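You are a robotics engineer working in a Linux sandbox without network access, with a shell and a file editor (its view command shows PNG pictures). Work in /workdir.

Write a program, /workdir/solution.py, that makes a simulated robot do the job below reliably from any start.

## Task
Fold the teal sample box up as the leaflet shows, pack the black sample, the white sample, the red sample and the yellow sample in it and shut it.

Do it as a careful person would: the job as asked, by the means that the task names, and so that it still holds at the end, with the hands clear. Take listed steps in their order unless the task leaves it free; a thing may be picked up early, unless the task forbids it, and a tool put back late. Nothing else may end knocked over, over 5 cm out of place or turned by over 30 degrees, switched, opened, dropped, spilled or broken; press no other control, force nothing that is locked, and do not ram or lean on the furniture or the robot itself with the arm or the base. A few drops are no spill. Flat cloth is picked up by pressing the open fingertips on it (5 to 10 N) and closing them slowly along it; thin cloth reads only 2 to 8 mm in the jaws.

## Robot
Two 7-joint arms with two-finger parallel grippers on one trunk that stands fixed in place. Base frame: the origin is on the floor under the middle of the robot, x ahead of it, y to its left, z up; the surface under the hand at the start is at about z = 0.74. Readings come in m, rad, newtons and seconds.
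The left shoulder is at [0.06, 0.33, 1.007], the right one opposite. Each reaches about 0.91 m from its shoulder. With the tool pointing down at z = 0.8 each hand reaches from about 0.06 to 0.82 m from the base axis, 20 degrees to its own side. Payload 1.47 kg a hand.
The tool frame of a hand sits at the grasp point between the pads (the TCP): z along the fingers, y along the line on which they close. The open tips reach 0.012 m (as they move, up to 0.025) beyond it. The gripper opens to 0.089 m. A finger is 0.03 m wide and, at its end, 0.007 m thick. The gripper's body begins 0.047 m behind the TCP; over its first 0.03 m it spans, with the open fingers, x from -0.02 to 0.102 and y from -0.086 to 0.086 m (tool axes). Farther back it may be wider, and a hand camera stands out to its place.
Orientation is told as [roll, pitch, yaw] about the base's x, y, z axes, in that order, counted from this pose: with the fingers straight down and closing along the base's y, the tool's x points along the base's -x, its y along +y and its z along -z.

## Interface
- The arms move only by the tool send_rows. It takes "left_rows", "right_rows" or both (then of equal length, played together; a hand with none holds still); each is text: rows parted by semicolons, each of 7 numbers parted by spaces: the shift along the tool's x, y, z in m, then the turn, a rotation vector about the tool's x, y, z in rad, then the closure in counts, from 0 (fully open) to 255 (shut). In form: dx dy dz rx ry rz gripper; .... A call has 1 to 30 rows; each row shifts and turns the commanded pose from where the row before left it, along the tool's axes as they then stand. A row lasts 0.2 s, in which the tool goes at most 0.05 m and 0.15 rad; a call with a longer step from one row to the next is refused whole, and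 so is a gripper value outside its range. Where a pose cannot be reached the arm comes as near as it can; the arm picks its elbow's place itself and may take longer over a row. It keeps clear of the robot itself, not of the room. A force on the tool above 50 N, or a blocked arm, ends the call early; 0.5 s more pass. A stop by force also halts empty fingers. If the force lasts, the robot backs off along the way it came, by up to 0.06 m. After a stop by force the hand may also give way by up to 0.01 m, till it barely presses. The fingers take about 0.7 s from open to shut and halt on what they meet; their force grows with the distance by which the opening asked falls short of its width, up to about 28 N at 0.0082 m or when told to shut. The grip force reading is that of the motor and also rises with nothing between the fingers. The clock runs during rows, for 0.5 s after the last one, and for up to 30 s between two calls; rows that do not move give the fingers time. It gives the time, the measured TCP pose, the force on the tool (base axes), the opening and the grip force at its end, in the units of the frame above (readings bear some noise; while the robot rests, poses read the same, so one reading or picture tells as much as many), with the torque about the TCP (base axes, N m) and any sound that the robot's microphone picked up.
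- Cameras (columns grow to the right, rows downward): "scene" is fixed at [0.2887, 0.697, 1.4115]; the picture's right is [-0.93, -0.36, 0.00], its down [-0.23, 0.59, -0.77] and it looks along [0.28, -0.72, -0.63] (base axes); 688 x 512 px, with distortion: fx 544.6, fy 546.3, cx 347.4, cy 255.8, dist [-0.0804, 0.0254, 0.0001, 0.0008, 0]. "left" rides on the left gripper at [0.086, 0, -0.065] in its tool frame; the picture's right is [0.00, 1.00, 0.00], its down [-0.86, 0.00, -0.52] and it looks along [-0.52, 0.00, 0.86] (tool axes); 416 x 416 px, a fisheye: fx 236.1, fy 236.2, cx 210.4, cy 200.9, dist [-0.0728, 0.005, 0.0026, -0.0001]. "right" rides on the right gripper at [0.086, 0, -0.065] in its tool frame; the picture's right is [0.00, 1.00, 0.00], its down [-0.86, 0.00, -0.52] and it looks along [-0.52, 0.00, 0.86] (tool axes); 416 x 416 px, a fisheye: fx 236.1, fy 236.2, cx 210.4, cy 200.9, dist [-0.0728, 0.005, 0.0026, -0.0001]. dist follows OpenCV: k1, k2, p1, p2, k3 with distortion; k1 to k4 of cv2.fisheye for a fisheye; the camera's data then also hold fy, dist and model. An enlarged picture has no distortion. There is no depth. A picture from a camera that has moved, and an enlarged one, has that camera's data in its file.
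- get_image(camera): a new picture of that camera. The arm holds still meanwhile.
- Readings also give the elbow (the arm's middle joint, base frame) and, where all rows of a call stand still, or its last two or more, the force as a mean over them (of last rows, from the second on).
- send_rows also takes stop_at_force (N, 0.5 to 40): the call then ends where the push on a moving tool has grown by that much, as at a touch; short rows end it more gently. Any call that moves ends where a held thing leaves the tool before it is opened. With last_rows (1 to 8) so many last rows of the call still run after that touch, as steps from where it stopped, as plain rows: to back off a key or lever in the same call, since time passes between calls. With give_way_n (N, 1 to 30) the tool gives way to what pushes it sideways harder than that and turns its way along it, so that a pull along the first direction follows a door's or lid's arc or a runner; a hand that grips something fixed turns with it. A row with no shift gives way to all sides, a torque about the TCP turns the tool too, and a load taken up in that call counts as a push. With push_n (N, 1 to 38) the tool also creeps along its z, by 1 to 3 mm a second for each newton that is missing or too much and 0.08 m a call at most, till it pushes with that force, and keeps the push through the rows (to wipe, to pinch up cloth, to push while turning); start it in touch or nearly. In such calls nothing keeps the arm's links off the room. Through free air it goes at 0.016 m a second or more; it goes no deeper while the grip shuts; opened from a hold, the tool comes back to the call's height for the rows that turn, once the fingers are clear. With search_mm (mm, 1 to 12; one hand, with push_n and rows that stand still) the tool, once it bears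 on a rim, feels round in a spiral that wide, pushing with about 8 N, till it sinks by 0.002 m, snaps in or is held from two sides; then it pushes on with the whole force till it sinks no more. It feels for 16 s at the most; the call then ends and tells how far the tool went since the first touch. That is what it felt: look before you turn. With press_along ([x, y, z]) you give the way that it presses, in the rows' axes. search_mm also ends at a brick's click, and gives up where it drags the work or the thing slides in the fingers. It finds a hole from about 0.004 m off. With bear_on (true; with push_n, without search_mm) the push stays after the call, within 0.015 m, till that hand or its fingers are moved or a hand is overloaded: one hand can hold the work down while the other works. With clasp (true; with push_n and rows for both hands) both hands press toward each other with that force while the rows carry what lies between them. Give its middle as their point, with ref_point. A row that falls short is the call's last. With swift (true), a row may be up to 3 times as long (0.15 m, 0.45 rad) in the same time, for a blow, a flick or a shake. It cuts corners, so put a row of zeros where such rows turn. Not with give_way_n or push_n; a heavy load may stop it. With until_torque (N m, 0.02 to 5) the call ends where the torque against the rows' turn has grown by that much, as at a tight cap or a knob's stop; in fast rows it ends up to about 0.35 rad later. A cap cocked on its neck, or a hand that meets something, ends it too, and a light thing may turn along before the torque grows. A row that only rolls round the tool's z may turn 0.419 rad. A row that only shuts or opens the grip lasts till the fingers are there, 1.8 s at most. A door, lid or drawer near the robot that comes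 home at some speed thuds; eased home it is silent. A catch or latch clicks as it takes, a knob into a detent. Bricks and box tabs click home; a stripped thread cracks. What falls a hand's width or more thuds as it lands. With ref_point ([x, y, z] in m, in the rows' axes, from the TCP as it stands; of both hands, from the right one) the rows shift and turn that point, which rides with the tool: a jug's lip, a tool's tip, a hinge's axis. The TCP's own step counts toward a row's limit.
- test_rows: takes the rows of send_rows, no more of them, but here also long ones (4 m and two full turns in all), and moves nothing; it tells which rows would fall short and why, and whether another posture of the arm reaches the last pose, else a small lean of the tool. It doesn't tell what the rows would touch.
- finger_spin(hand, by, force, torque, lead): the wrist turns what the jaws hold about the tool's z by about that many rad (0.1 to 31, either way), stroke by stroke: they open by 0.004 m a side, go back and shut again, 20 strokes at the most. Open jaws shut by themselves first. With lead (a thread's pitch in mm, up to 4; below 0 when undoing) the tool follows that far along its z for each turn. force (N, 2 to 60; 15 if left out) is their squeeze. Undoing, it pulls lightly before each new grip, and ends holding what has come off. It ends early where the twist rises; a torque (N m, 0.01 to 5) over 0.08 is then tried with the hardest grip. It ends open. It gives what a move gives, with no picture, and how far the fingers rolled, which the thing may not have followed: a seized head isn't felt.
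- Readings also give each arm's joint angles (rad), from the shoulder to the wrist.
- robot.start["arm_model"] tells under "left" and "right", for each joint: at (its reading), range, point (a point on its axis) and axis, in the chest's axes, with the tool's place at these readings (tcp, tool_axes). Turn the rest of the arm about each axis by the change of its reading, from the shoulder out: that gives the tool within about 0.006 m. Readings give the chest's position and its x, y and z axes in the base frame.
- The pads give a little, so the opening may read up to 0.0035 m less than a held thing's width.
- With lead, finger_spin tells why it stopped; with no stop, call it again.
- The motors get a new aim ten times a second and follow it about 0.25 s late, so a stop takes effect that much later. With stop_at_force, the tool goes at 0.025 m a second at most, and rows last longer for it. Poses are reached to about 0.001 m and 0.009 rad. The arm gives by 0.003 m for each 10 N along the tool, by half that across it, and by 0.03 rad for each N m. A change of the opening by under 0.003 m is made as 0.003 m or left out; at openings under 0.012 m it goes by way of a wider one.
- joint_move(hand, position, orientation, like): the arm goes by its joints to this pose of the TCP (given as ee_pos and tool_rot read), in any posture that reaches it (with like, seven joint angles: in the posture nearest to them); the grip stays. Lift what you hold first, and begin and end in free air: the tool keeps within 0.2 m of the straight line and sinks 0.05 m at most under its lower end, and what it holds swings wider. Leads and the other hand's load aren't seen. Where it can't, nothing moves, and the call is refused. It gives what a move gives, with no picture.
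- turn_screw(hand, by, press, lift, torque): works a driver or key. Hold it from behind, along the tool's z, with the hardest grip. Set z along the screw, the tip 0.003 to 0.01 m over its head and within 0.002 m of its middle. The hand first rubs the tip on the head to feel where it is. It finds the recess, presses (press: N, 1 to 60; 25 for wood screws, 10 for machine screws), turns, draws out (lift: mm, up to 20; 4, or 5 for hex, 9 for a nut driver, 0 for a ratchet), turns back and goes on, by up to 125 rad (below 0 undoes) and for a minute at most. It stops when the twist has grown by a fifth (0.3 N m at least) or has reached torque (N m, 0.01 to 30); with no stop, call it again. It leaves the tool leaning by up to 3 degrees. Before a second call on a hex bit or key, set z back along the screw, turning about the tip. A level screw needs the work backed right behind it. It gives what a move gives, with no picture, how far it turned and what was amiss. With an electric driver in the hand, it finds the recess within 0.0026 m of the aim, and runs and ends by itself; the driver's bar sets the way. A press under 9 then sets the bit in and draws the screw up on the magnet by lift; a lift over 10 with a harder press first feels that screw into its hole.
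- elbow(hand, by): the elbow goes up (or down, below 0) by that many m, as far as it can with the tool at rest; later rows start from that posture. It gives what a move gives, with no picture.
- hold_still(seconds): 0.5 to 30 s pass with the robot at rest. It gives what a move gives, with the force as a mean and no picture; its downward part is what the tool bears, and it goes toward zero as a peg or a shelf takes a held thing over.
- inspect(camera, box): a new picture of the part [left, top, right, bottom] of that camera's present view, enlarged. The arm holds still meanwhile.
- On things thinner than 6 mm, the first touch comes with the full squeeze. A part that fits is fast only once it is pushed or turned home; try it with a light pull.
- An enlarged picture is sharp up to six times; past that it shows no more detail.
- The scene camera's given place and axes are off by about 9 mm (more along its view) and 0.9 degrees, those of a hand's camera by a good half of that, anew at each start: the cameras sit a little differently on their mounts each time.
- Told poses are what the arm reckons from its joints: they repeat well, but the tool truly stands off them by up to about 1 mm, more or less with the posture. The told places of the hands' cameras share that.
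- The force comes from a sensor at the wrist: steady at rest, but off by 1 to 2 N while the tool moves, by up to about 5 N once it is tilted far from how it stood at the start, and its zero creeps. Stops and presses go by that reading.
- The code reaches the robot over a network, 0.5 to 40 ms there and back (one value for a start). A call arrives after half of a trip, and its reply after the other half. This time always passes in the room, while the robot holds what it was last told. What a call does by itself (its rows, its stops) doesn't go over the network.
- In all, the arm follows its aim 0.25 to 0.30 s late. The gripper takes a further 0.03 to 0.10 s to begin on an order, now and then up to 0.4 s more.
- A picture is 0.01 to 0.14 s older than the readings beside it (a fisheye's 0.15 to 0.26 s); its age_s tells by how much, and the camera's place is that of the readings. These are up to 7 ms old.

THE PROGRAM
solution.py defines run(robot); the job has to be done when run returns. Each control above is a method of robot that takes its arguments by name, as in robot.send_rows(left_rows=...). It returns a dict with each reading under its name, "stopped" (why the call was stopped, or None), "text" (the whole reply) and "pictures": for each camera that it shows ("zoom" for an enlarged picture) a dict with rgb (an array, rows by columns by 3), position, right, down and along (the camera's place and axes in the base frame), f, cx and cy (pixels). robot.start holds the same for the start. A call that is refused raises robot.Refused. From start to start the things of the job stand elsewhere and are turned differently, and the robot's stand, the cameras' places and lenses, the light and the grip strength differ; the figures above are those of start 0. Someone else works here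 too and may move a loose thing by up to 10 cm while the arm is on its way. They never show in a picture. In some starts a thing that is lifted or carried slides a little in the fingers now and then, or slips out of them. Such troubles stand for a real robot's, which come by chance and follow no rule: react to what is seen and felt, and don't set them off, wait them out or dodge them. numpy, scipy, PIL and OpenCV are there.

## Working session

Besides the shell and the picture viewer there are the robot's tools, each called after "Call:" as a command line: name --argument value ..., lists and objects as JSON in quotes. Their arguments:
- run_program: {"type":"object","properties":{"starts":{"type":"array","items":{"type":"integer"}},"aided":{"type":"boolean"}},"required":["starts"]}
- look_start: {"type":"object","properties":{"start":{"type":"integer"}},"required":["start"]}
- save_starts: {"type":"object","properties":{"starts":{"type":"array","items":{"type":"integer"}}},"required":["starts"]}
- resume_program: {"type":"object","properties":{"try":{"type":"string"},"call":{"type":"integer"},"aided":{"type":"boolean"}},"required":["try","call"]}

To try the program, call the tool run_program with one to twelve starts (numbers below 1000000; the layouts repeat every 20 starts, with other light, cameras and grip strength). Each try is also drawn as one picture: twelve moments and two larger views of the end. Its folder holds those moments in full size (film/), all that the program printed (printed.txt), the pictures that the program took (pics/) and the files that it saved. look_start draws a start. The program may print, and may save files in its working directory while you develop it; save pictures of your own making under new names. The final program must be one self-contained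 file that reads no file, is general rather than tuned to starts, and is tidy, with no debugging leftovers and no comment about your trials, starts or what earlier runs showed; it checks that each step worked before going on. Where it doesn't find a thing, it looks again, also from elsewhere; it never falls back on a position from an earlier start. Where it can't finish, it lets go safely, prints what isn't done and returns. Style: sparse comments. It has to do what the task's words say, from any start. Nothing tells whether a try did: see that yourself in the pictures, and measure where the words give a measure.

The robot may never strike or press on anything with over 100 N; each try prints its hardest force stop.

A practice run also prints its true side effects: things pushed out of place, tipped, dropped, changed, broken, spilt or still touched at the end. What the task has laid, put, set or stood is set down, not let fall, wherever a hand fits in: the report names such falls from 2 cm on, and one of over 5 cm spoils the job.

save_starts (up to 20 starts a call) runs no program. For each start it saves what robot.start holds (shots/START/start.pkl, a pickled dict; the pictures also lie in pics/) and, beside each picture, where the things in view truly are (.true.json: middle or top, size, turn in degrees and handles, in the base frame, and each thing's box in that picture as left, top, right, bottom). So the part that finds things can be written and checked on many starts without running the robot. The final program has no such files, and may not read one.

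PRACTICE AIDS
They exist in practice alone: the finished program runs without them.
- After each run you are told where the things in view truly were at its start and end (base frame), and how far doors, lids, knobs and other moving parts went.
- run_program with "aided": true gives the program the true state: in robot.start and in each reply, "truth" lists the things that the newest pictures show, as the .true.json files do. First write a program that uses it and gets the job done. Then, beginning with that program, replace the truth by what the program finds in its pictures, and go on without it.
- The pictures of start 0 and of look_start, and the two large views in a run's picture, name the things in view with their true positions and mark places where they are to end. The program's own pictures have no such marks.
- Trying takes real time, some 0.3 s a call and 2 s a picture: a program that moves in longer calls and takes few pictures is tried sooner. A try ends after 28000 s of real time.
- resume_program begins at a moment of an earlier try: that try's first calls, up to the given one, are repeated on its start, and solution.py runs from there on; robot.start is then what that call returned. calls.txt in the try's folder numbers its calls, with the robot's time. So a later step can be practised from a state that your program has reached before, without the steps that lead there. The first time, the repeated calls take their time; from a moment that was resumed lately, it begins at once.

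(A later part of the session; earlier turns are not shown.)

```bash
cd /workdir && ls && wc -l core.py card.py sight.py job.py dev.py mk.py && cat mk.py && cat core.py
```

```text
cam.py
card.py
core.py
data.py
dev.py
devtruth.py
e1.py
e10.py
e11.py
e12.py
e13.py
e14.py
e15.py
e16.py
e17.py
e18.py
e19.py
e2.py
e20.py
e3.py
e4.py
e5.py
e6.py
e7.py
e8.py
e9.py
geo.py
job.py
lib0.py
lib1.py
mk.py
mont.py
pics
prim.py
runs
shots
sight.py
solution.py
start0
sv.py
t1.py
t2.py
t3.py
t4.py
t5.py
t6.py
t7.py
v
vt.py
x1.py
x2.py
x3.py
x4.py
  263 core.py
   99 card.py
  325 sight.py
  628 job.py
   83 dev.py
   10 mk.py
 1408 total
import sys,pickle,os
# mk.py truth|dev [last] [run call stage]
a=sys.argv[1:]; parts={'truth':['core','devtruth','job','dev'],'dev':['core','card','sight','job','dev'],'final':['core','card','sight','job','main']}[a[0]]
s=''.join(open(p+'.py').read() for p in parts)
if a[0]!='final':
    if os.environ.get('EXP'): s+=open(os.environ['EXP']).read()
    s+='LAST = %s\n'%(a[1] if len(a)>1 else 99)
    s+='RESUME = %r\n'%((int(a[3]),int(a[4]),pickle.load(open(a[2]+'/dump.pkl','rb'))['states'][int(a[3])]),) if len(a)>2 else 'RESUME = None\n'
else: s=''.join(l for l in s.splitlines(True) if 'self.note(' not in l)
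open('solution.py','w').write(s); compile(s,'s','exec')
"""Fold a roll-end mailer box, pack four samples in it and shut it. Lengths are in mm, angles in degrees."""
from collections import namedtuple

import cv2
import numpy as np
from scipy.spatial.transform import Rotation

X, Y, UP = np.eye(3)
TABLE = 740.0
DOWN = np.diag([-1.0, 1.0, -1.0])
SIDE = {'left': 1, 'right': -1}
OTHER = {'left': 'right', 'right': 'left'}
OPEN = 88.0


class Trouble(Exception):
    pass


class Slipped(Trouble):
    pass


def V(*a):
    return np.array(a, float)


def sin(a):
    return np.sin(np.radians(a))


def cos(a):
    return np.cos(np.radians(a))


def heading(v):
    return np.degrees(np.arctan2(v[1], v[0]))


def wrap(a, period=360):
    return (a + period / 2) % period - period / 2


def rot(axis, a):
    return Rotation.from_rotvec(np.asarray(axis, float) * np.radians(a)).as_matrix()


def rz(a):
    return rot(UP, a)


def lean(toward, a):
    return rot(np.cross(UP, toward), a)


def camera_toward(d):
    return rz(heading(-d))


def overhang(opening):
    """How far the fingertips reach beyond the TCP."""
    return np.sqrt(55.0 ** 2 - (opening / 2 - 9.0) ** 2) - 30.04


class Pose(namedtuple('Pose', 'p R opening')):
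    def moved(self, d):
        return self._replace(p=self.p + d)

    def turned(self, about, R):
        return Pose(about + R @ (self.p - about), R @ self.R, self.opening)

    def opened(self, opening):
        return self._replace(opening=opening)

    def above(self, height):
        return self.moved(UP * max(0, TABLE + height + overhang(self.opening) - self.p[2]))


class Frame:
    """A frame on the table, mirrored where the lid lies to the robot's right."""

    def __init__(self, origin, R):
        self.origin, self.R = np.asarray(origin, float), R
        self.mirror = 1 if np.linalg.det(R) > 0 else -1
        self.yaw = heading(R[:, 0])

    @staticmethod
    def flat(x, y, yaw=0.0, mirror=1):
        return Frame((x, y, TABLE), rz(yaw) @ np.diag([1.0, mirror, 1.0]))

    def world(self, q):
        return self.origin + np.asarray(q, float) @ self.R.T

    def local(self, p):
        return (np.asarray(p, float) - self.origin) @ self.R

    def moved(self, d):
        return Frame(self.origin + d, self.R)

    def turned(self, about, R):
        return Frame(about + R @ (self.origin - about), R @ self.R)

    def tip(self, q, Q, opening=0.0, finger=None):
        """Pose with the fingertips' middle at q, or else the pad's end of the finger that lies toward `finger`."""
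        T = Q @ DOWN
        q = np.asarray(q, float) - T[:, 2] * overhang(opening)
        if finger is not None:
            q = q - np.sign(T[:, 1] @ finger) * T[:, 1] * opening / 2
        return Pose(self.world(q), self.R @ T @ np.diag([1.0, self.mirror, 1.0]), opening)


def shoulder(hand):
    return V(60, 330 * SIDE[hand], 1007)


def spare_reach(hand, pose):
    d = pose.p - 269 * pose.R[:, 2] - shoulder(hand)
    along = d @ pose.R[:, 2]
    return 649 - np.hypot(along, np.sqrt(d @ d - along ** 2) - 76)


def within_reach(hand, pose):
    """The pose, drawn toward the shoulder as far as the arm's length asks."""
    back = (shoulder(hand) - pose.p) * (1, 1, 0)
    return pose.moved(back / np.linalg.norm(back) * 1.4 * max(0, 15 - spare_reach(hand, pose)))


def attitude(hand, pose, wrist=0.0):
    """Lean (a rotation vector) and yaw of a pose; the yaw is the one nearest to this angle of the last joint."""
    tilt = np.cross(UP, -pose.R[:, 2])
    size = np.linalg.norm(tilt)
    tilt = tilt / max(size, 1e-9) * np.degrees(np.arctan2(size, -pose.R[2, 2]))
    middle = heading(pose.p - shoulder(hand)) + SIDE[hand] * (172 + wrist)
    return np.r_[tilt, middle + wrap(heading((rot(tilt, -1) @ pose.R @ DOWN)[:, 0]) - middle)]


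class Arms:
    """Moves the hands through absolute poses."""

    def __init__(self, robot):
        self.robot = robot
        self.now = dict(robot.start)
        self.aim = {h: self.pose(h) for h in SIDE}

    def call(self, name, **arguments):
        try:
            reply = getattr(self.robot, name)(**arguments)
        except self.robot.Refused as error:
            raise Trouble(f'a call was refused: {error}')
        self.now.update(reply)
        return reply

    def pose(self, hand):
        R = Rotation.from_euler('xyz', self.now[hand + '_tool_rot']).as_matrix() @ DOWN
        return Pose(V(*self.now[hand + '_ee_pos']) * 1000, R, min(max(self.now[hand + '_grip_width'] * 1000, 0), OPEN))

    def force(self, hand):
        return V(*self.now[hand + '_ft_force'])

    def wait(self, seconds):
        self.call('hold_still', seconds=seconds)

    def path(self, hand, poses, step, turn):
        last = self.aim[hand]
        before = attitude(hand, last, np.degrees(self.now[hand + '_joint angles'][6]))
        path = []
        for pose in poses:
            after = attitude(hand, pose)
            change = after - before
            swing = np.linalg.norm(change[:3]) + abs(change[3])
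            rows = int(np.ceil(max(np.linalg.norm(pose.p - last.p) / step, swing / turn, 1e-6)))
            for f in np.arange(1, rows + 1) / rows:
                a = before + f * change
                path.append(Pose(last.p + f * (pose.p - last.p), rot(a[:3], 1) @ rz(a[3]) @ DOWN,
                                 last.opening + f * (pose.opening - last.opening)))
            last, before = pose, after
        return path

    def rows(self, hand, path):
        rows = []
        for a, b in zip([self.aim[hand]] + path, path):
            step = np.r_[a.R.T @ (b.p - a.p) / 1000, Rotation.from_matrix(a.R.T @ b.R).as_rotvec()]
            closure = int(np.clip(round((88.9 - b.opening) / 0.351), 0, 255)) if b.opening > 0.5 else 255
            rows.append(' '.join(f'{v:.6f}' for v in step) + f' {closure}')
        return '; '.join(rows)

    def go(self, hand, *poses, step=40.0, turn=7.5, touch=None, carrying=False):
        """Go through the poses; with `touch`, stop at that force and tell whether something was met."""
        poses = list(poses)
        path = self.path(hand, poses, step, turn)
        options = {'stop_at_force': touch} if touch else {}
        while path:
            part = path[:30]
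            reply = self.call('send_rows', **{hand + '_rows': self.rows(hand, part)}, **options)
            stopped = reply['stopped']
            if not stopped and 'out of reach' not in reply['text']:
                self.aim[hand], path = part[-1], path[30:]
                continue
            row = min(int(stopped.split()[3]), len(part)) if stopped and stopped.split()[3].isdigit() else 1
            self.aim[hand] = self.pose(hand).opened(part[row - 1].opening)
            if not stopped:
                raise Trouble(f'the {hand} hand cannot reach a pose')
            self.restore(OTHER[hand])
            if 'as much as was asked' in stopped:
                return True
            if 'left the tool' not in stopped:
                raise Trouble(stopped)
            if carrying:
                raise Slipped('a sample slipped out of the fingers')
            path = self.path(hand, path[row - 1:], step * 1.1, turn * 1.1)
        return False

    def restore(self, hand):
        """A stop sets both hands' aims to where they stand; bring back the push of one that was holding."""
        wanted = self.aim[hand]
        self.aim[hand] = self.pose(hand).opened(wanted.opening)
        if np.linalg.norm(wanted.p - self.aim[hand].p) > 2.5:
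            self.go(hand, wanted, step=2)

    def shift(self, hand, d, **options):
        return self.go(hand, self.aim[hand].moved(d), **options)

    def grip(self, hand, opening):
        self.go(hand, self.aim[hand].opened(opening))

    def feel(self, hand, pose, step=5.0, limit=6):
        """Go slowly to a pose whose way has to be free."""
        if self.go(hand, pose, step=step, touch=limit):
            raise Trouble(f'the {hand} hand met something on its way')

    def travel(self, hand, *poses, height, **options):
        way = [self.aim[hand].above(height)] + [pose.above(height) for pose in poses]
        self.go(hand, *way, poses[-1], **options)
        if np.linalg.norm(self.pose(hand).p - self.aim[hand].p) > 4:
            self.aim[hand] = self.pose(hand).opened(poses[-1].opening)
            self.go(hand, poses[-1], **options)

    def settle(self, hand, pose):
        """Make up for the arm's giving way under load."""
        for _ in range(2):
            self.shift(hand, np.clip(pose.p - self.pose(hand).p, -4, 4), step=2)

    def press(self, hand, pose, newtons):
        self.feel(hand, pose.moved(12 * UP))
        self.wait(0.5)
        zero = self.force(hand)[2]
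        if not self.go(hand, pose.moved(-6 * UP), step=1.5, touch=3):
            raise Trouble(f'the {hand} hand found nothing to press on')
        self.keep_pressing(hand, zero + newtons)
        return zero

    def keep_pressing(self, hand, reading):
        for _ in range(5):
            missing = reading - self.force(hand)[2]
            if abs(missing) < 1.5:
                break
            self.shift(hand, -UP * np.clip(missing / 3.3, -3, 3), step=1.5)

    def rub(self, hand, pose, reading):
        """Move over the table to a pose in short steps, keeping the downward push."""
        for part in self.path(hand, [pose], 8, 2):
            height = self.aim[hand].p[2] - np.clip((reading - self.force(hand)[2]) / 4, -3, 3)
            self.go(hand, part._replace(p=V(*part.p[:2], height)), step=5)
```

```bash
cd /workdir && cat card.py && cat sight.py
```

```text
ENDS = {'near': -1, 'far': 1}
Panel = namedtuple('Panel', 'parent hinge direction outline')


def band(y0, y1, half0, half1=None):
    return [(-half0, y0), (half0, y0), (half1 or half0, y1), (-(half1 or half0), y1)]


def blank():
    """The panels in the flat blank's frame: origin in the base's middle, y toward the lid, x away from the robot."""
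    panels = {'base': Panel(None, (0, 76.5), -Y, band(76.5, -76.5, 86.3)),
              'front wall': Panel('base', (0, -76.5), -Y, band(-76.5, -124.5, 88)),
              'wall top': Panel('front wall', (0, -124.5), -Y, band(-124.5, -131.3, 84)),
              'inner wall': Panel('wall top', (0, -131.3), -Y, band(-131.3, -178, 82.4)),
              'back wall': Panel(None, (0, 76.5), Y, band(76.5, 124.6, 88)),
              'lid': Panel('back wall', (0, 124.6), Y, band(124.6, 267.7, 83)),
              'flap': Panel('lid', (0, 267.7), Y, band(267.7, 308.5, 77, 66.5))}
    for end, s in ENDS.items():
        for name, parent, hinge, direction, outline in (
                ('side', 'base', (86.3, 0), s * X, [(86.3, -74.5), (134.7, -74.5), (134.7, 74.5), (86.3, 74.5)]),
                ('front ear', end + ' side', (0, -73.2), -Y, [(90, -73.2), (133, -73.2), (133, -114.5), (123, -133.5), (90, -133.5)]),
                ('back ear', end + ' side', (0, 73.2), Y, [(90, 73.2), (133, 73.2), (133, 109.5), (123, 128.5), (90, 128.5)]),
                ('wing', 'lid', (82, 0), s * X, [(82, 131), (92, 134), (101, 141), (113, 155), (122.6, 175), (122.6, 247), (82, 262)]),
                ('tab', 'inner wall', (0, -178), -Y, [(30, -178), (65, -178), (65, -181.3), (30, -181.3)])):
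            panels[f'{end} {name}'] = Panel(parent, (s * hinge[0], hinge[1]), direction, [(s * x, y) for x, y in outline])
    return panels


class Card:
    """The blank as slabs of 3 mm card, teal on their faces and plain on their cut edges."""

    def __init__(self):
        self.panels = blank()
        self.names = list(self.panels)
        self.planes = np.tile(V(0, 0, 1, 3), (len(self.names), 9, 1))
        self.planes[:, 1] = 0, 0, -1, 0
        self.teal = np.ones((len(self.names), 9), bool)
        points = []
        for i, panel in enumerate(self.panels.values()):
            corners = np.c_[panel.outline, np.zeros(len(panel.outline))]
            for k, (a, b) in enumerate(zip(corners, np.roll(corners, -1, 0)), 2):
                length = np.linalg.norm(b - a)
                along = (b - a) / length
                out = np.cross(along, UP) * np.sign(np.cross(along, UP) @ (a - corners.mean(0)))
                self.planes[i, k] = *out, out @ a
                self.teal[i, k] = self.covers((a + b) / 2 + 0.5 * out)
                points += [(i, *(a + d * along + z * UP), *along) for d in np.arange(2, length - 1, 4) for z in (0, 3)]
        points = np.array(points)
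        self.owner, self.points, self.tangents = points[:, 0].astype(int), points[:, 1:4], points[:, 4:]

    def covers(self, q):
        return any(cv2.pointPolygonTest(np.float32(p.outline), (q[0], q[1]), False) > 0 for p in self.panels.values())

    def family(self, names):
        """Which panels move with these creases."""
        moved = set(names)
        for name, panel in self.panels.items():
            if panel.parent in moved:
                moved.add(name)
        return np.array([name in moved for name in self.names])

    def placed(self, state):
        box = frame_of(state)
        frames = {None: (box.R, box.origin)}
        for name, panel in self.panels.items():
            R, origin = frames[panel.parent]
            e, a, hinge = panel.direction, state.get(name, 0), V(*panel.hinge, 1.5)
            turn = np.eye(3) + (cos(a) - 1) * (np.outer(e, e) + np.outer(UP, UP)) + sin(a) * (np.outer(UP, e) - np.outer(e, UP))
            frames[name] = R @ turn, origin + R @ (hinge - turn @ hinge)
        return [np.array([frames[name][k] for name in self.names]) for k in (0, 1)]

    def world(self, placed, which):
        owner = self.owner[which]
        return np.einsum('nij,nj->ni', placed[0][owner], self.points[which]) + placed[1][owner]

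    def looks_teal(self, placed, eye, targets):
        normals = np.einsum('pij,pkj->pki', placed[0], self.planes[..., :3])
        room = self.planes[..., 3] + np.einsum('pki,pi->pk', normals, placed[1] - eye)
        rate = ((targets - eye) @ normals.reshape(-1, 3).T).reshape(-1, *room.shape) + 1e-12
        reach = room / rate
        entries = np.where(rate < 0, reach, -np.inf)
        entry = entries.max(2)
        entry[entry >= np.where(rate > 0, reach, np.inf).min(2)] = np.inf
        rays, first = np.arange(len(targets)), entry.argmin(1)
        return np.isfinite(entry[rays, first]) & self.teal[first, entries[rays, first].argmax(1)]

    def edges(self, view, state, wanted=None):
        """The outline points at which teal ends in this view, their places, and the way out of the teal."""
        placed = self.placed(state)
        which = np.flatnonzero(wanted[self.owner]) if wanted is not None else np.arange(len(self.owner))
        which = which[view.sees(self.world(placed, which))]
        points = self.world(placed, which)
        across = np.cross(np.einsum('nij,nj->ni', placed[0][self.owner[which]], self.tangents[which]), points - view.p)
        across /= np.linalg.norm(across, axis=1, keepdims=True) + 1e-9
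        a, b, c, d = (self.looks_teal(placed, view.p, points + k * across) for k in (-2.2, -0.2, 0.2, 2.2))
        keep = (a == b) & (b != c) & (c == d)
        return which[keep], points[keep], across[keep] * np.where(b[keep], 1, -1)[:, None]


SWING = {'base': (0, 14, 2), 'front wall': (-3, 100, 2), 'wall top': (0, 100, 3), 'inner wall': (0, 110, 3),
         'back wall': (-2, 95, 1), 'lid': (-3, 100, 1.5), 'flap': (-3, 120, 3)}
for end in ENDS:
    SWING.update({end + ' side': (-4, 125, 2.5), end + ' wing': (-4, 125, 3), end + ' front ear': (-60, 120, 2.5), end + ' back ear': (-60, 120, 2.5)})
CREASES = list(SWING)
SAMPLE = V(30, 25, 18)
SAMPLE_TOP = TABLE + 28
SURE = {'black': 2.4, 'white': 2.4, 'red': 1.5, 'yellow': 1.5}


def pick(image, pixels):
    flat = np.float32(pixels).reshape(-1, 2)
    padded = np.pad(flat, ((0, -len(flat) % 512), (0, 0))).reshape(-1, 512, 2)
    values = cv2.remap(image, padded, None, cv2.INTER_LINEAR).reshape(-1, *image.shape[2:])
    return values[:len(flat)].reshape(pixels.shape[:-1] + image.shape[2:])


def grid(frame, xs, ys):
    return frame.world(np.stack(np.meshgrid(xs, ys, [0.0], indexing='ij'), -1)[:, :, 0])


def stencil(polygons, yaw, step, size):
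    """The polygons, turned by yaw, as a filter for a grid of this step."""
    image = np.zeros((2 * size + 1,) * 2, 'f4')
    for polygon in polygons:
        cv2.fillPoly(image, [np.int32((np.array(polygon) @ rz(yaw)[:2, :2].T / step + size)[:, ::-1] * 16)], 1, shift=4)
    return image


def frame_of(state):
    return Frame.flat(state['x'], state['y'], state['yaw'], state['mirror'])


def state_of(box, angles):
    return {**angles, 'x': box.origin[0], 'y': box.origin[1], 'yaw': box.yaw, 'mirror': box.mirror}


def oblong(x0, x1, y0, y1):
    return [(x0, y0), (x1, y0), (x1, y1), (x0, y1)]


def colour_name(top, around):
    """The colour of a sample's top, judged by the part with least glare."""
    r, g, b = top[top.sum(1) <= np.percentile(top.sum(1), 35)].mean(0) + 8
    if r > 1.33 * g and r * b > g * g:
        return 'red'
    if g > 1.33 * b and r > g:
        return 'yellow'
    if max(r / g, g / r, g / b, b / g) < 1.33:
        return 'black' if r + g + b < 0.8 * np.median(around.sum(1)) + 24 else 'white'
    return None


def hand_balls(pose):
    """Balls (middle and radius) that cover a hand."""
    half, tip = pose.opening / 2, overhang(pose.opening)
    balls = [(0, 0, -95, 60), (0, 0, -150, 62), (0, 0, -215, 62), (0, 0, -280, 62), (-45, 0, -130, 35), (55, 0, -65, 18), (86, 0, -65, 24)]
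    for s in (-1, 1):
        balls += [(0, s * (half + 4), tip - 10, 18), (0, s * (half + 9), tip - 32, 21), (0, s * (half * 0.7 + 28), tip - 58, 27)]
    return [(pose.p + pose.R @ ball[:3], ball[3]) for ball in balls]


class View:
    """A picture from a hand's camera."""

    def __init__(self, hand, picture, mount, balls):
        self.hand, self.picture = hand, picture
        self.mounted(mount)
        self.balls = [(middle, radius) for middle, radius in balls if np.linalg.norm(middle - self.p) > radius + 20]
        self.rgb = cv2.GaussianBlur(np.float32(picture['rgb']), (0, 0), 0.6)
        r, g, b = self.rgb.transpose(2, 0, 1)
        self.excess = np.minimum(g, b) - r
        self.hue = self.excess / (r + g + b + 25)
        level = np.median(self.hue[self.hue > 0.1]) if (self.hue > 0.1).sum() > 200 else 0.18
        self.teal = np.clip((self.hue - level + 0.15) / 0.13, 0, 1).astype('f4')

    def mounted(self, mount):
        R = np.array([self.picture[k] for k in ('right', 'down', 'along')]).T
        self.p, self.R = V(*self.picture['position']) * 1000 + R @ mount[:3], R @ rot(mount[3:], 1)

    def pixels(self, points):
        c, q = self.picture, (points - self.p) @ self.R
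        radius = np.hypot(q[..., 0], q[..., 1]) + 1e-9
        angle = np.minimum(np.arctan2(radius, q[..., 2]), 1.5)
        scale = angle * np.polyval([*c['dist'][::-1], 1], angle ** 2) / radius
        return q[..., :2] * scale[..., None] * (c['f'], c['fy']) + (c['cx'], c['cy'])

    def sees(self, points):
        pixels, rays = self.pixels(points), points - self.p
        length = np.linalg.norm(rays, axis=-1)
        seen = (rays @ self.R[:, 2] > cos(57) * length) & (pixels > 5).all(-1) & (pixels < V(*self.rgb.shape[1::-1]) - 6).all(-1)
        for middle, radius in self.balls:
            d = middle - self.p
            nearest = np.clip(rays @ d / length, 0, length)
            seen &= d @ d - 2 * nearest * (rays @ d) / length + nearest ** 2 > radius ** 2
        return seen

    def match(self, points, outward, reach):
        """For each point its pixel, the way out of the teal there, and how far that way the teal ends (nan: nowhere)."""
        pixels = self.pixels(points)
        normals = self.pixels(points + outward) - pixels
        normals /= np.linalg.norm(normals, axis=1, keepdims=True) + 1e-9
        if not len(points):
            return pixels, normals, np.zeros(0)
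        offsets = np.arange(-reach - 2.5, reach + 2.6, 0.5)
        line = pixels[:, None] + offsets[:, None] * normals[:, None]
        teal, excess = pick(self.teal, line), pick(self.excess, line)
        step = (excess[:, 2:-6] - excess[:, 6:-2]) * (teal[:, :-8] - teal[:, 8:] > 0.35)
        inner = step[:, 1:-1]
        peaks = (inner >= step[:, :-2]) & (inner > step[:, 2:]) & (inner > 5)
        best = np.where(peaks, np.abs(offsets[5:-5]), np.inf).argmin(1)
        a, b, c = (step[np.arange(len(best)), best + k] for k in range(3))
        found = offsets[5 + best] + 0.25 * (a - c) / np.minimum(a - 2 * b + c, -1e-6)
        return pixels, normals, np.where(peaks.any(1), found, np.nan)


class Eyes:
    def __init__(self, arms):
        self.arms = arms
        self.model = Card()
        self.mount = {}

    def view(self, hand):
        picture = self.arms.call('get_image', camera=hand)['pictures'][hand]
        balls = [ball for h in SIDE for ball in hand_balls(self.arms.pose(h))]
        if self.arms.pose(hand).opening > self.arms.aim[hand].opening + 3:
            balls.append((self.arms.pose(hand).p, 42))
        return View(hand, picture, self.mount.get(hand, np.zeros(6)), balls)

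    def agreement(self, view, state, wanted=None, reach=4):
        _, points, outward = self.model.edges(view, state, wanted)
        return np.nan_to_num(1 - (view.match(points, outward, reach)[2] / (reach + 0.5)) ** 2)

    def slide_into_place(self, view, state, wanted, shift, turn):
        _, points, outward = self.model.edges(view, state, wanted)
        if len(points) < 10:
            return state
        points, outward = points[::len(points) // 200 + 1], outward[::len(points) // 200 + 1]
        step = np.clip(shift / 8, 2, 5)
        teal = cv2.GaussianBlur(view.teal, (0, 0), step / 2)
        grid = np.arange(-(shift // step), shift // step + 1) * step
        moves = np.stack([*np.meshgrid(grid, grid), np.zeros((len(grid),) * 2)], -1).reshape(-1, 1, 3)
        middle, origin, best = points.mean(0), V(state['x'], state['y'], 0), (-np.inf,)
        for yaw in np.arange(-turn, turn + 0.1, step / 2):
            inner, outer = ((points + k * outward - middle) @ rz(yaw).T + middle + moves for k in (-step / 2 - 1, step / 2 + 1))
            score = (pick(teal, view.pixels(inner)) - pick(teal, view.pixels(outer))).mean(1)
            score -= 0.03 * (np.linalg.norm(moves[:, 0], axis=1) / shift + abs(yaw) / turn)
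            if score.max() > best[0]:
                best = score.max(), rz(yaw) @ (origin - middle) + middle + moves[score.argmax(), 0], yaw
        return {**state, 'x': best[1][0], 'y': best[1][1], 'yaw': state['yaw'] + best[2]}

    def swing_into_place(self, view, state, name):
        wanted, angles = self.model.family([name]), np.arange(*SWING[name])
        scores = [(self.agreement(view, {**state, name: a}, wanted) - 0.4).sum() - 0.03 * abs(a - state[name]) for a in angles]
        return {**state, name: angles[np.argmax(scores)]}

    def refine(self, views, state, spread, reaches=(5, 3, 2.5, 2)):
        """Least squares on the distances to the teal's edges; gives the state and how uncertain it is."""
        names, weights = list(spread), 1 / V(*spread.values())
        start = V(*(state[name] for name in names))

        def project(values, matches):
            trial = {**state, **dict(zip(names, values))}
            placed, out = self.model.placed(trial), []
            for view, which, normals, _ in matches:
                if (view.hand, 0) in trial:
                    view.mounted(V(*(trial[view.hand, k] for k in range(6))))
                out.append((view.pixels(self.model.world(placed, which)) * normals).sum(1))
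            return np.concatenate(out)
        values = start.copy()
        for reach in reaches:
            matches = []
            for view in views:
                which, points, outward = self.model.edges(view, state)
                pixels, normals, off = view.match(points, outward, reach)
                found = np.isfinite(off)
                matches.append((view, which[found], normals[found], ((pixels * normals).sum(1) + off)[found]))
            targets, now = np.concatenate([m[3] for m in matches]), project(values, matches)
            slopes = np.stack([project(values + 0.1 * e, matches) - now for e in np.eye(len(names))], 1) / 0.1
            change = np.zeros(len(names))
            for _ in range(4):
                trust = 0.5 / (1 + ((targets - now - slopes @ change) / (reach / 3)) ** 2)
                normal = slopes.T * trust @ slopes + np.diag(weights ** 2)
                change = np.linalg.solve(normal, slopes.T * trust @ (targets - now) + weights ** 2 * (start - values))
            values = values + change
            project(values, matches)
            state = {**state, **dict(zip(names, values))}
        return state, dict(zip(names, np.sqrt(np.diag(np.linalg.inv(normal)))))

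    def share(self, view, state):
        """How many of the model's edges are there in the picture."""
        agreement = self.agreement(view, state, reach=2)
        return (agreement > 0).sum() / max(len(agreement), 60)

    def with_mounts(self, views, state):
        """Fit the flat blank together with the way each camera sits on its hand."""
        mounts = {(view.hand, k): size for view in views for k, size in enumerate((4, 4, 10, 0.6, 0.6, 0.6))}
        return self.refine(views, {**state, **dict.fromkeys(mounts, 0.0)}, {'x': 20, 'y': 20, 'yaw': 5, **mounts}, (18, 14, 10, 6, 4, 3, 2, 2))

    def calibrate(self, views, box, angles):
        state, _ = self.with_mounts(views, state_of(box, angles))
        if min(self.share(view, state) for view in views) < 0.7:
            raise Trouble('the pictures of the blank do not agree')
        self.mount = {hand: V(*(state[hand, k] for k in range(6))) for hand in SIDE}
        return frame_of(state)

    def fit(self, view, state, free, shift):
        """Lay the model on a picture, with these creases at any angle; None where it does not agree."""
        fixed = ~self.model.family(free)
        enough = len(self.model.edges(view, state, fixed)[0]) > 50
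        state = self.slide_into_place(view, state, fixed if enough else None, shift, min(shift / 3, 36))
        for name in list(free) + list(free[:-1]):
            state = self.swing_into_place(view, state, name)
        if self.mount:
            spread = {'x': 5, 'y': 5, 'yaw': 3, **{name: 2 for name in CREASES if state[name]}, **{name: 15 for name in free}}
            state, doubt = self.refine([view], state, spread)
        else:
            state, doubt = self.with_mounts([view], state)
        self.last = self.share(view, state), doubt
        return state if self.share(view, state) > 0.72 and (not self.mount or max(doubt['x'], doubt['y']) < 2.5) else None

    def find_blank(self, views):
        points = grid(Frame.flat(0, 0), np.arange(100, 1100, 6), np.arange(-750, 750, 6))
        votes = [np.where(view.sees(points), 2 * pick(view.teal, view.pixels(points)) - 1, 0) for view in views]
        votes, outlines, found = np.float32(np.clip(sum(votes), -1, 1)), [p.outline for p in self.model.panels.values()], []
        for yaw in range(0, 360, 4):
            inside = stencil(outlines, yaw, 6, 62)
            score = cv2.filter2D(votes, -1, 2 * inside - cv2.dilate(inside, np.ones((9, 9))), borderType=cv2.BORDER_CONSTANT)
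            x, y, _ = points.reshape(-1, 3)[score.argmax()]
            found.append((score.max() / inside.sum(), dict(x=x, y=y, yaw=wrap(yaw, 180), mirror=1 if cos(wrap(yaw, 180) - yaw) > 0 else -1)))
        score, state = max(found, key=lambda f: f[0])
        return frame_of(state) if score > 0.8 else None

    def find_edge(self, views, xs, yaws):
        """The table's front edge: the straight step of colour that all views show in the same place."""
        best = (0, None)
        for yaw in yaws:
            steps = []
            for view in views:
                frame = Frame.flat(0, 0, yaw)
                points = grid(frame, xs, frame.local(view.p)[1] + np.arange(-300, 301, 8))
                pixels = view.pixels(points)
                colour, clear = pick(np.log(view.rgb + 12), pixels), view.sees(points) & (pick(view.teal, pixels) < 0.3)
                colour = np.dstack([colour.mean(2), 3 * (colour[..., 0] - colour[..., 2])])
                both = clear[4:] & clear[:-4]
                change = ((colour[4:] - colour[:-4]) * both[..., None]).sum(1) / (both.sum(1, keepdims=True) + 10)
                steps.append(np.linalg.norm(change, axis=1))
            score = np.sqrt(steps).mean(0) ** 2
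            k = score.argmax()
            if score[k] > best[0]:
                near = slice(max(k - 3, 0), k + 4)
                best = score[k], Frame.flat(np.average(xs[2:-2][near], weights=score[near]) / cos(yaw), 0, yaw)
        return best[1] if best[0] > 0.08 else None

    def spot_samples(self, views, table, xs, ys):
        """Strength, place and colour of the spots on the table where all the views show a sample's four edges."""
        points, step = grid(Frame(V(0, 0, SAMPLE_TOP), np.eye(3)), xs, ys), xs[1] - xs[0]
        scores, flats = [], []
        for view in views:
            flat, score = pick(view.rgb, view.pixels(points)), 0
            for yaw in range(0, 180, 10):
                sides = []
                for k in range(4):
                    a, b = SAMPLE[k % 2], 0.85 * SAMPLE[1 - k % 2]
                    inner, outer = (stencil([oblong(a + d, a + d + 5, -b, b)], yaw + 90 * k, step, int(48 / step)) for d in (-7, 2))
                    sides.append(np.linalg.norm(cv2.filter2D(np.sqrt(flat), -1, inner / inner.sum() - outer / outer.sum()), axis=2))
                score = np.maximum(score, np.sqrt(np.min(sides, 0) * np.median(sides, 0)))
            seen = cv2.erode(np.uint8(view.sees(points)), np.ones((int(54 / step),) * 2)) > 0
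            scores.append(np.where(seen, cv2.dilate(score, np.ones((7, 7))) + 0.1 * score, np.inf))
            flats.append(flat)
        score = np.nan_to_num(np.min(scores, 0), posinf=0) * np.isfinite(scores).mean(0) ** 0.5 * (table.local(points)[..., 0] > 10)
        spots = []
        while score.max() > 1.0 and len(spots) < 8:
            at = np.unravel_index(score.argmax(), score.shape)
            distance = np.linalg.norm(points - points[at], axis=2)
            top, around = min(((flat[distance < 20], flat[(distance > 45) & (distance < 90)]) for flat, s in zip(flats, scores) if np.isfinite(s[at])),
                              key=lambda parts: parts[0].mean() / parts[1].mean())
            spots.append((score[at], points[at], colour_name(top, around)))
            score[distance < 51] = 0
        return spots

    def best_sample(self, view, tops, turns):
        """Of these poses of a sample, the one whose edges are clearest in the picture, and the clearness of its weakest side."""
        image, sides = np.sqrt(view.rgb), []
        for k in range(4):
            out, along, up = (turns @ (rz(90 * k) @ e) for e in np.eye(3))
            middle = tops + SAMPLE[k % 2] * out
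            edge = middle + np.linspace(-0.8, 0.8, 7)[:, None, None] * SAMPLE[1 - k % 2] * along
            top, foot = (np.linalg.norm(np.median(pick(image, view.pixels(e - 1.2 * out)) - pick(image, view.pixels(e + 1.2 * out)), 0), axis=1) ** 0.5
                         for e in (edge, edge - SAMPLE[2] * up))
            sides.append(np.where(((view.p - middle) * out).sum(1) > 0, (top + foot) / 2, top))
        k = np.sum(sides, 0).argmax()
        return Frame(tops[k], turns[k]), np.min(sides, 0)[k]

    def fit_sample(self, view, sample, moves, axis, rounds):
        """Search, ever more finely, along the moves and about the axis; each round lists a span and a step for each."""
        for ranges in rounds:
            *amounts, angles = (a.reshape(-1, 1) for a in np.meshgrid(*(np.arange(-span, span + step / 2, step) for span, step in ranges)))
            turns = Rotation.from_rotvec(np.radians(angles) * axis).as_matrix() @ sample.R
            sample, clearness = self.best_sample(view, sample.origin + np.hstack(amounts) @ moves, turns)
        self.last = clearness
        return sample if clearness > 0.7 else None

    def lying_sample(self, view, spot):
        """The frame on top of a sample that lies flat close to a spot, or None."""
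        moves = np.array([X, Y, (view.p - spot) / (view.p - spot)[2]])
        return self.fit_sample(view, Frame(spot, np.eye(3)), moves, UP, (
            ((12, 2), (12, 2), (9, 9), (90, 6)), ((3, 1), (3, 1), (12, 2), (4, 2)), ((1, 0.5), (1, 0.5), (2, 1), (2, 0.5))))

    def held_sample(self, view, sample):
        """The frame of a sample in the fingers, where it may have slid or swung."""
        return self.fit_sample(view, sample, sample.R.T, sample.R[:, 0], (
            ((3, 3), (18, 1.5), (15, 1.5), (24, 6)), ((2, 1), (3, 0.75), (3, 0.75), (6, 1.5))))

    def find_sample(self, view, name, table, near):
        """The sample that lies where it was last seen, or else one of its colour close by."""
        span = np.arange(-170, 171, 2.5)
        spots = self.spot_samples([view], table, near[0] + span, near[1] + span)
        stayed = [point for strength, point, _ in spots if strength > 1.5 and np.linalg.norm(point - near) < 28]
        for point in stayed + [point for strength, point, colour in spots if colour == name and strength > SURE[name]]:
            sample = self.lying_sample(view, point)
            if sample and self.last > 0.9:
                return sample
        return None
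```

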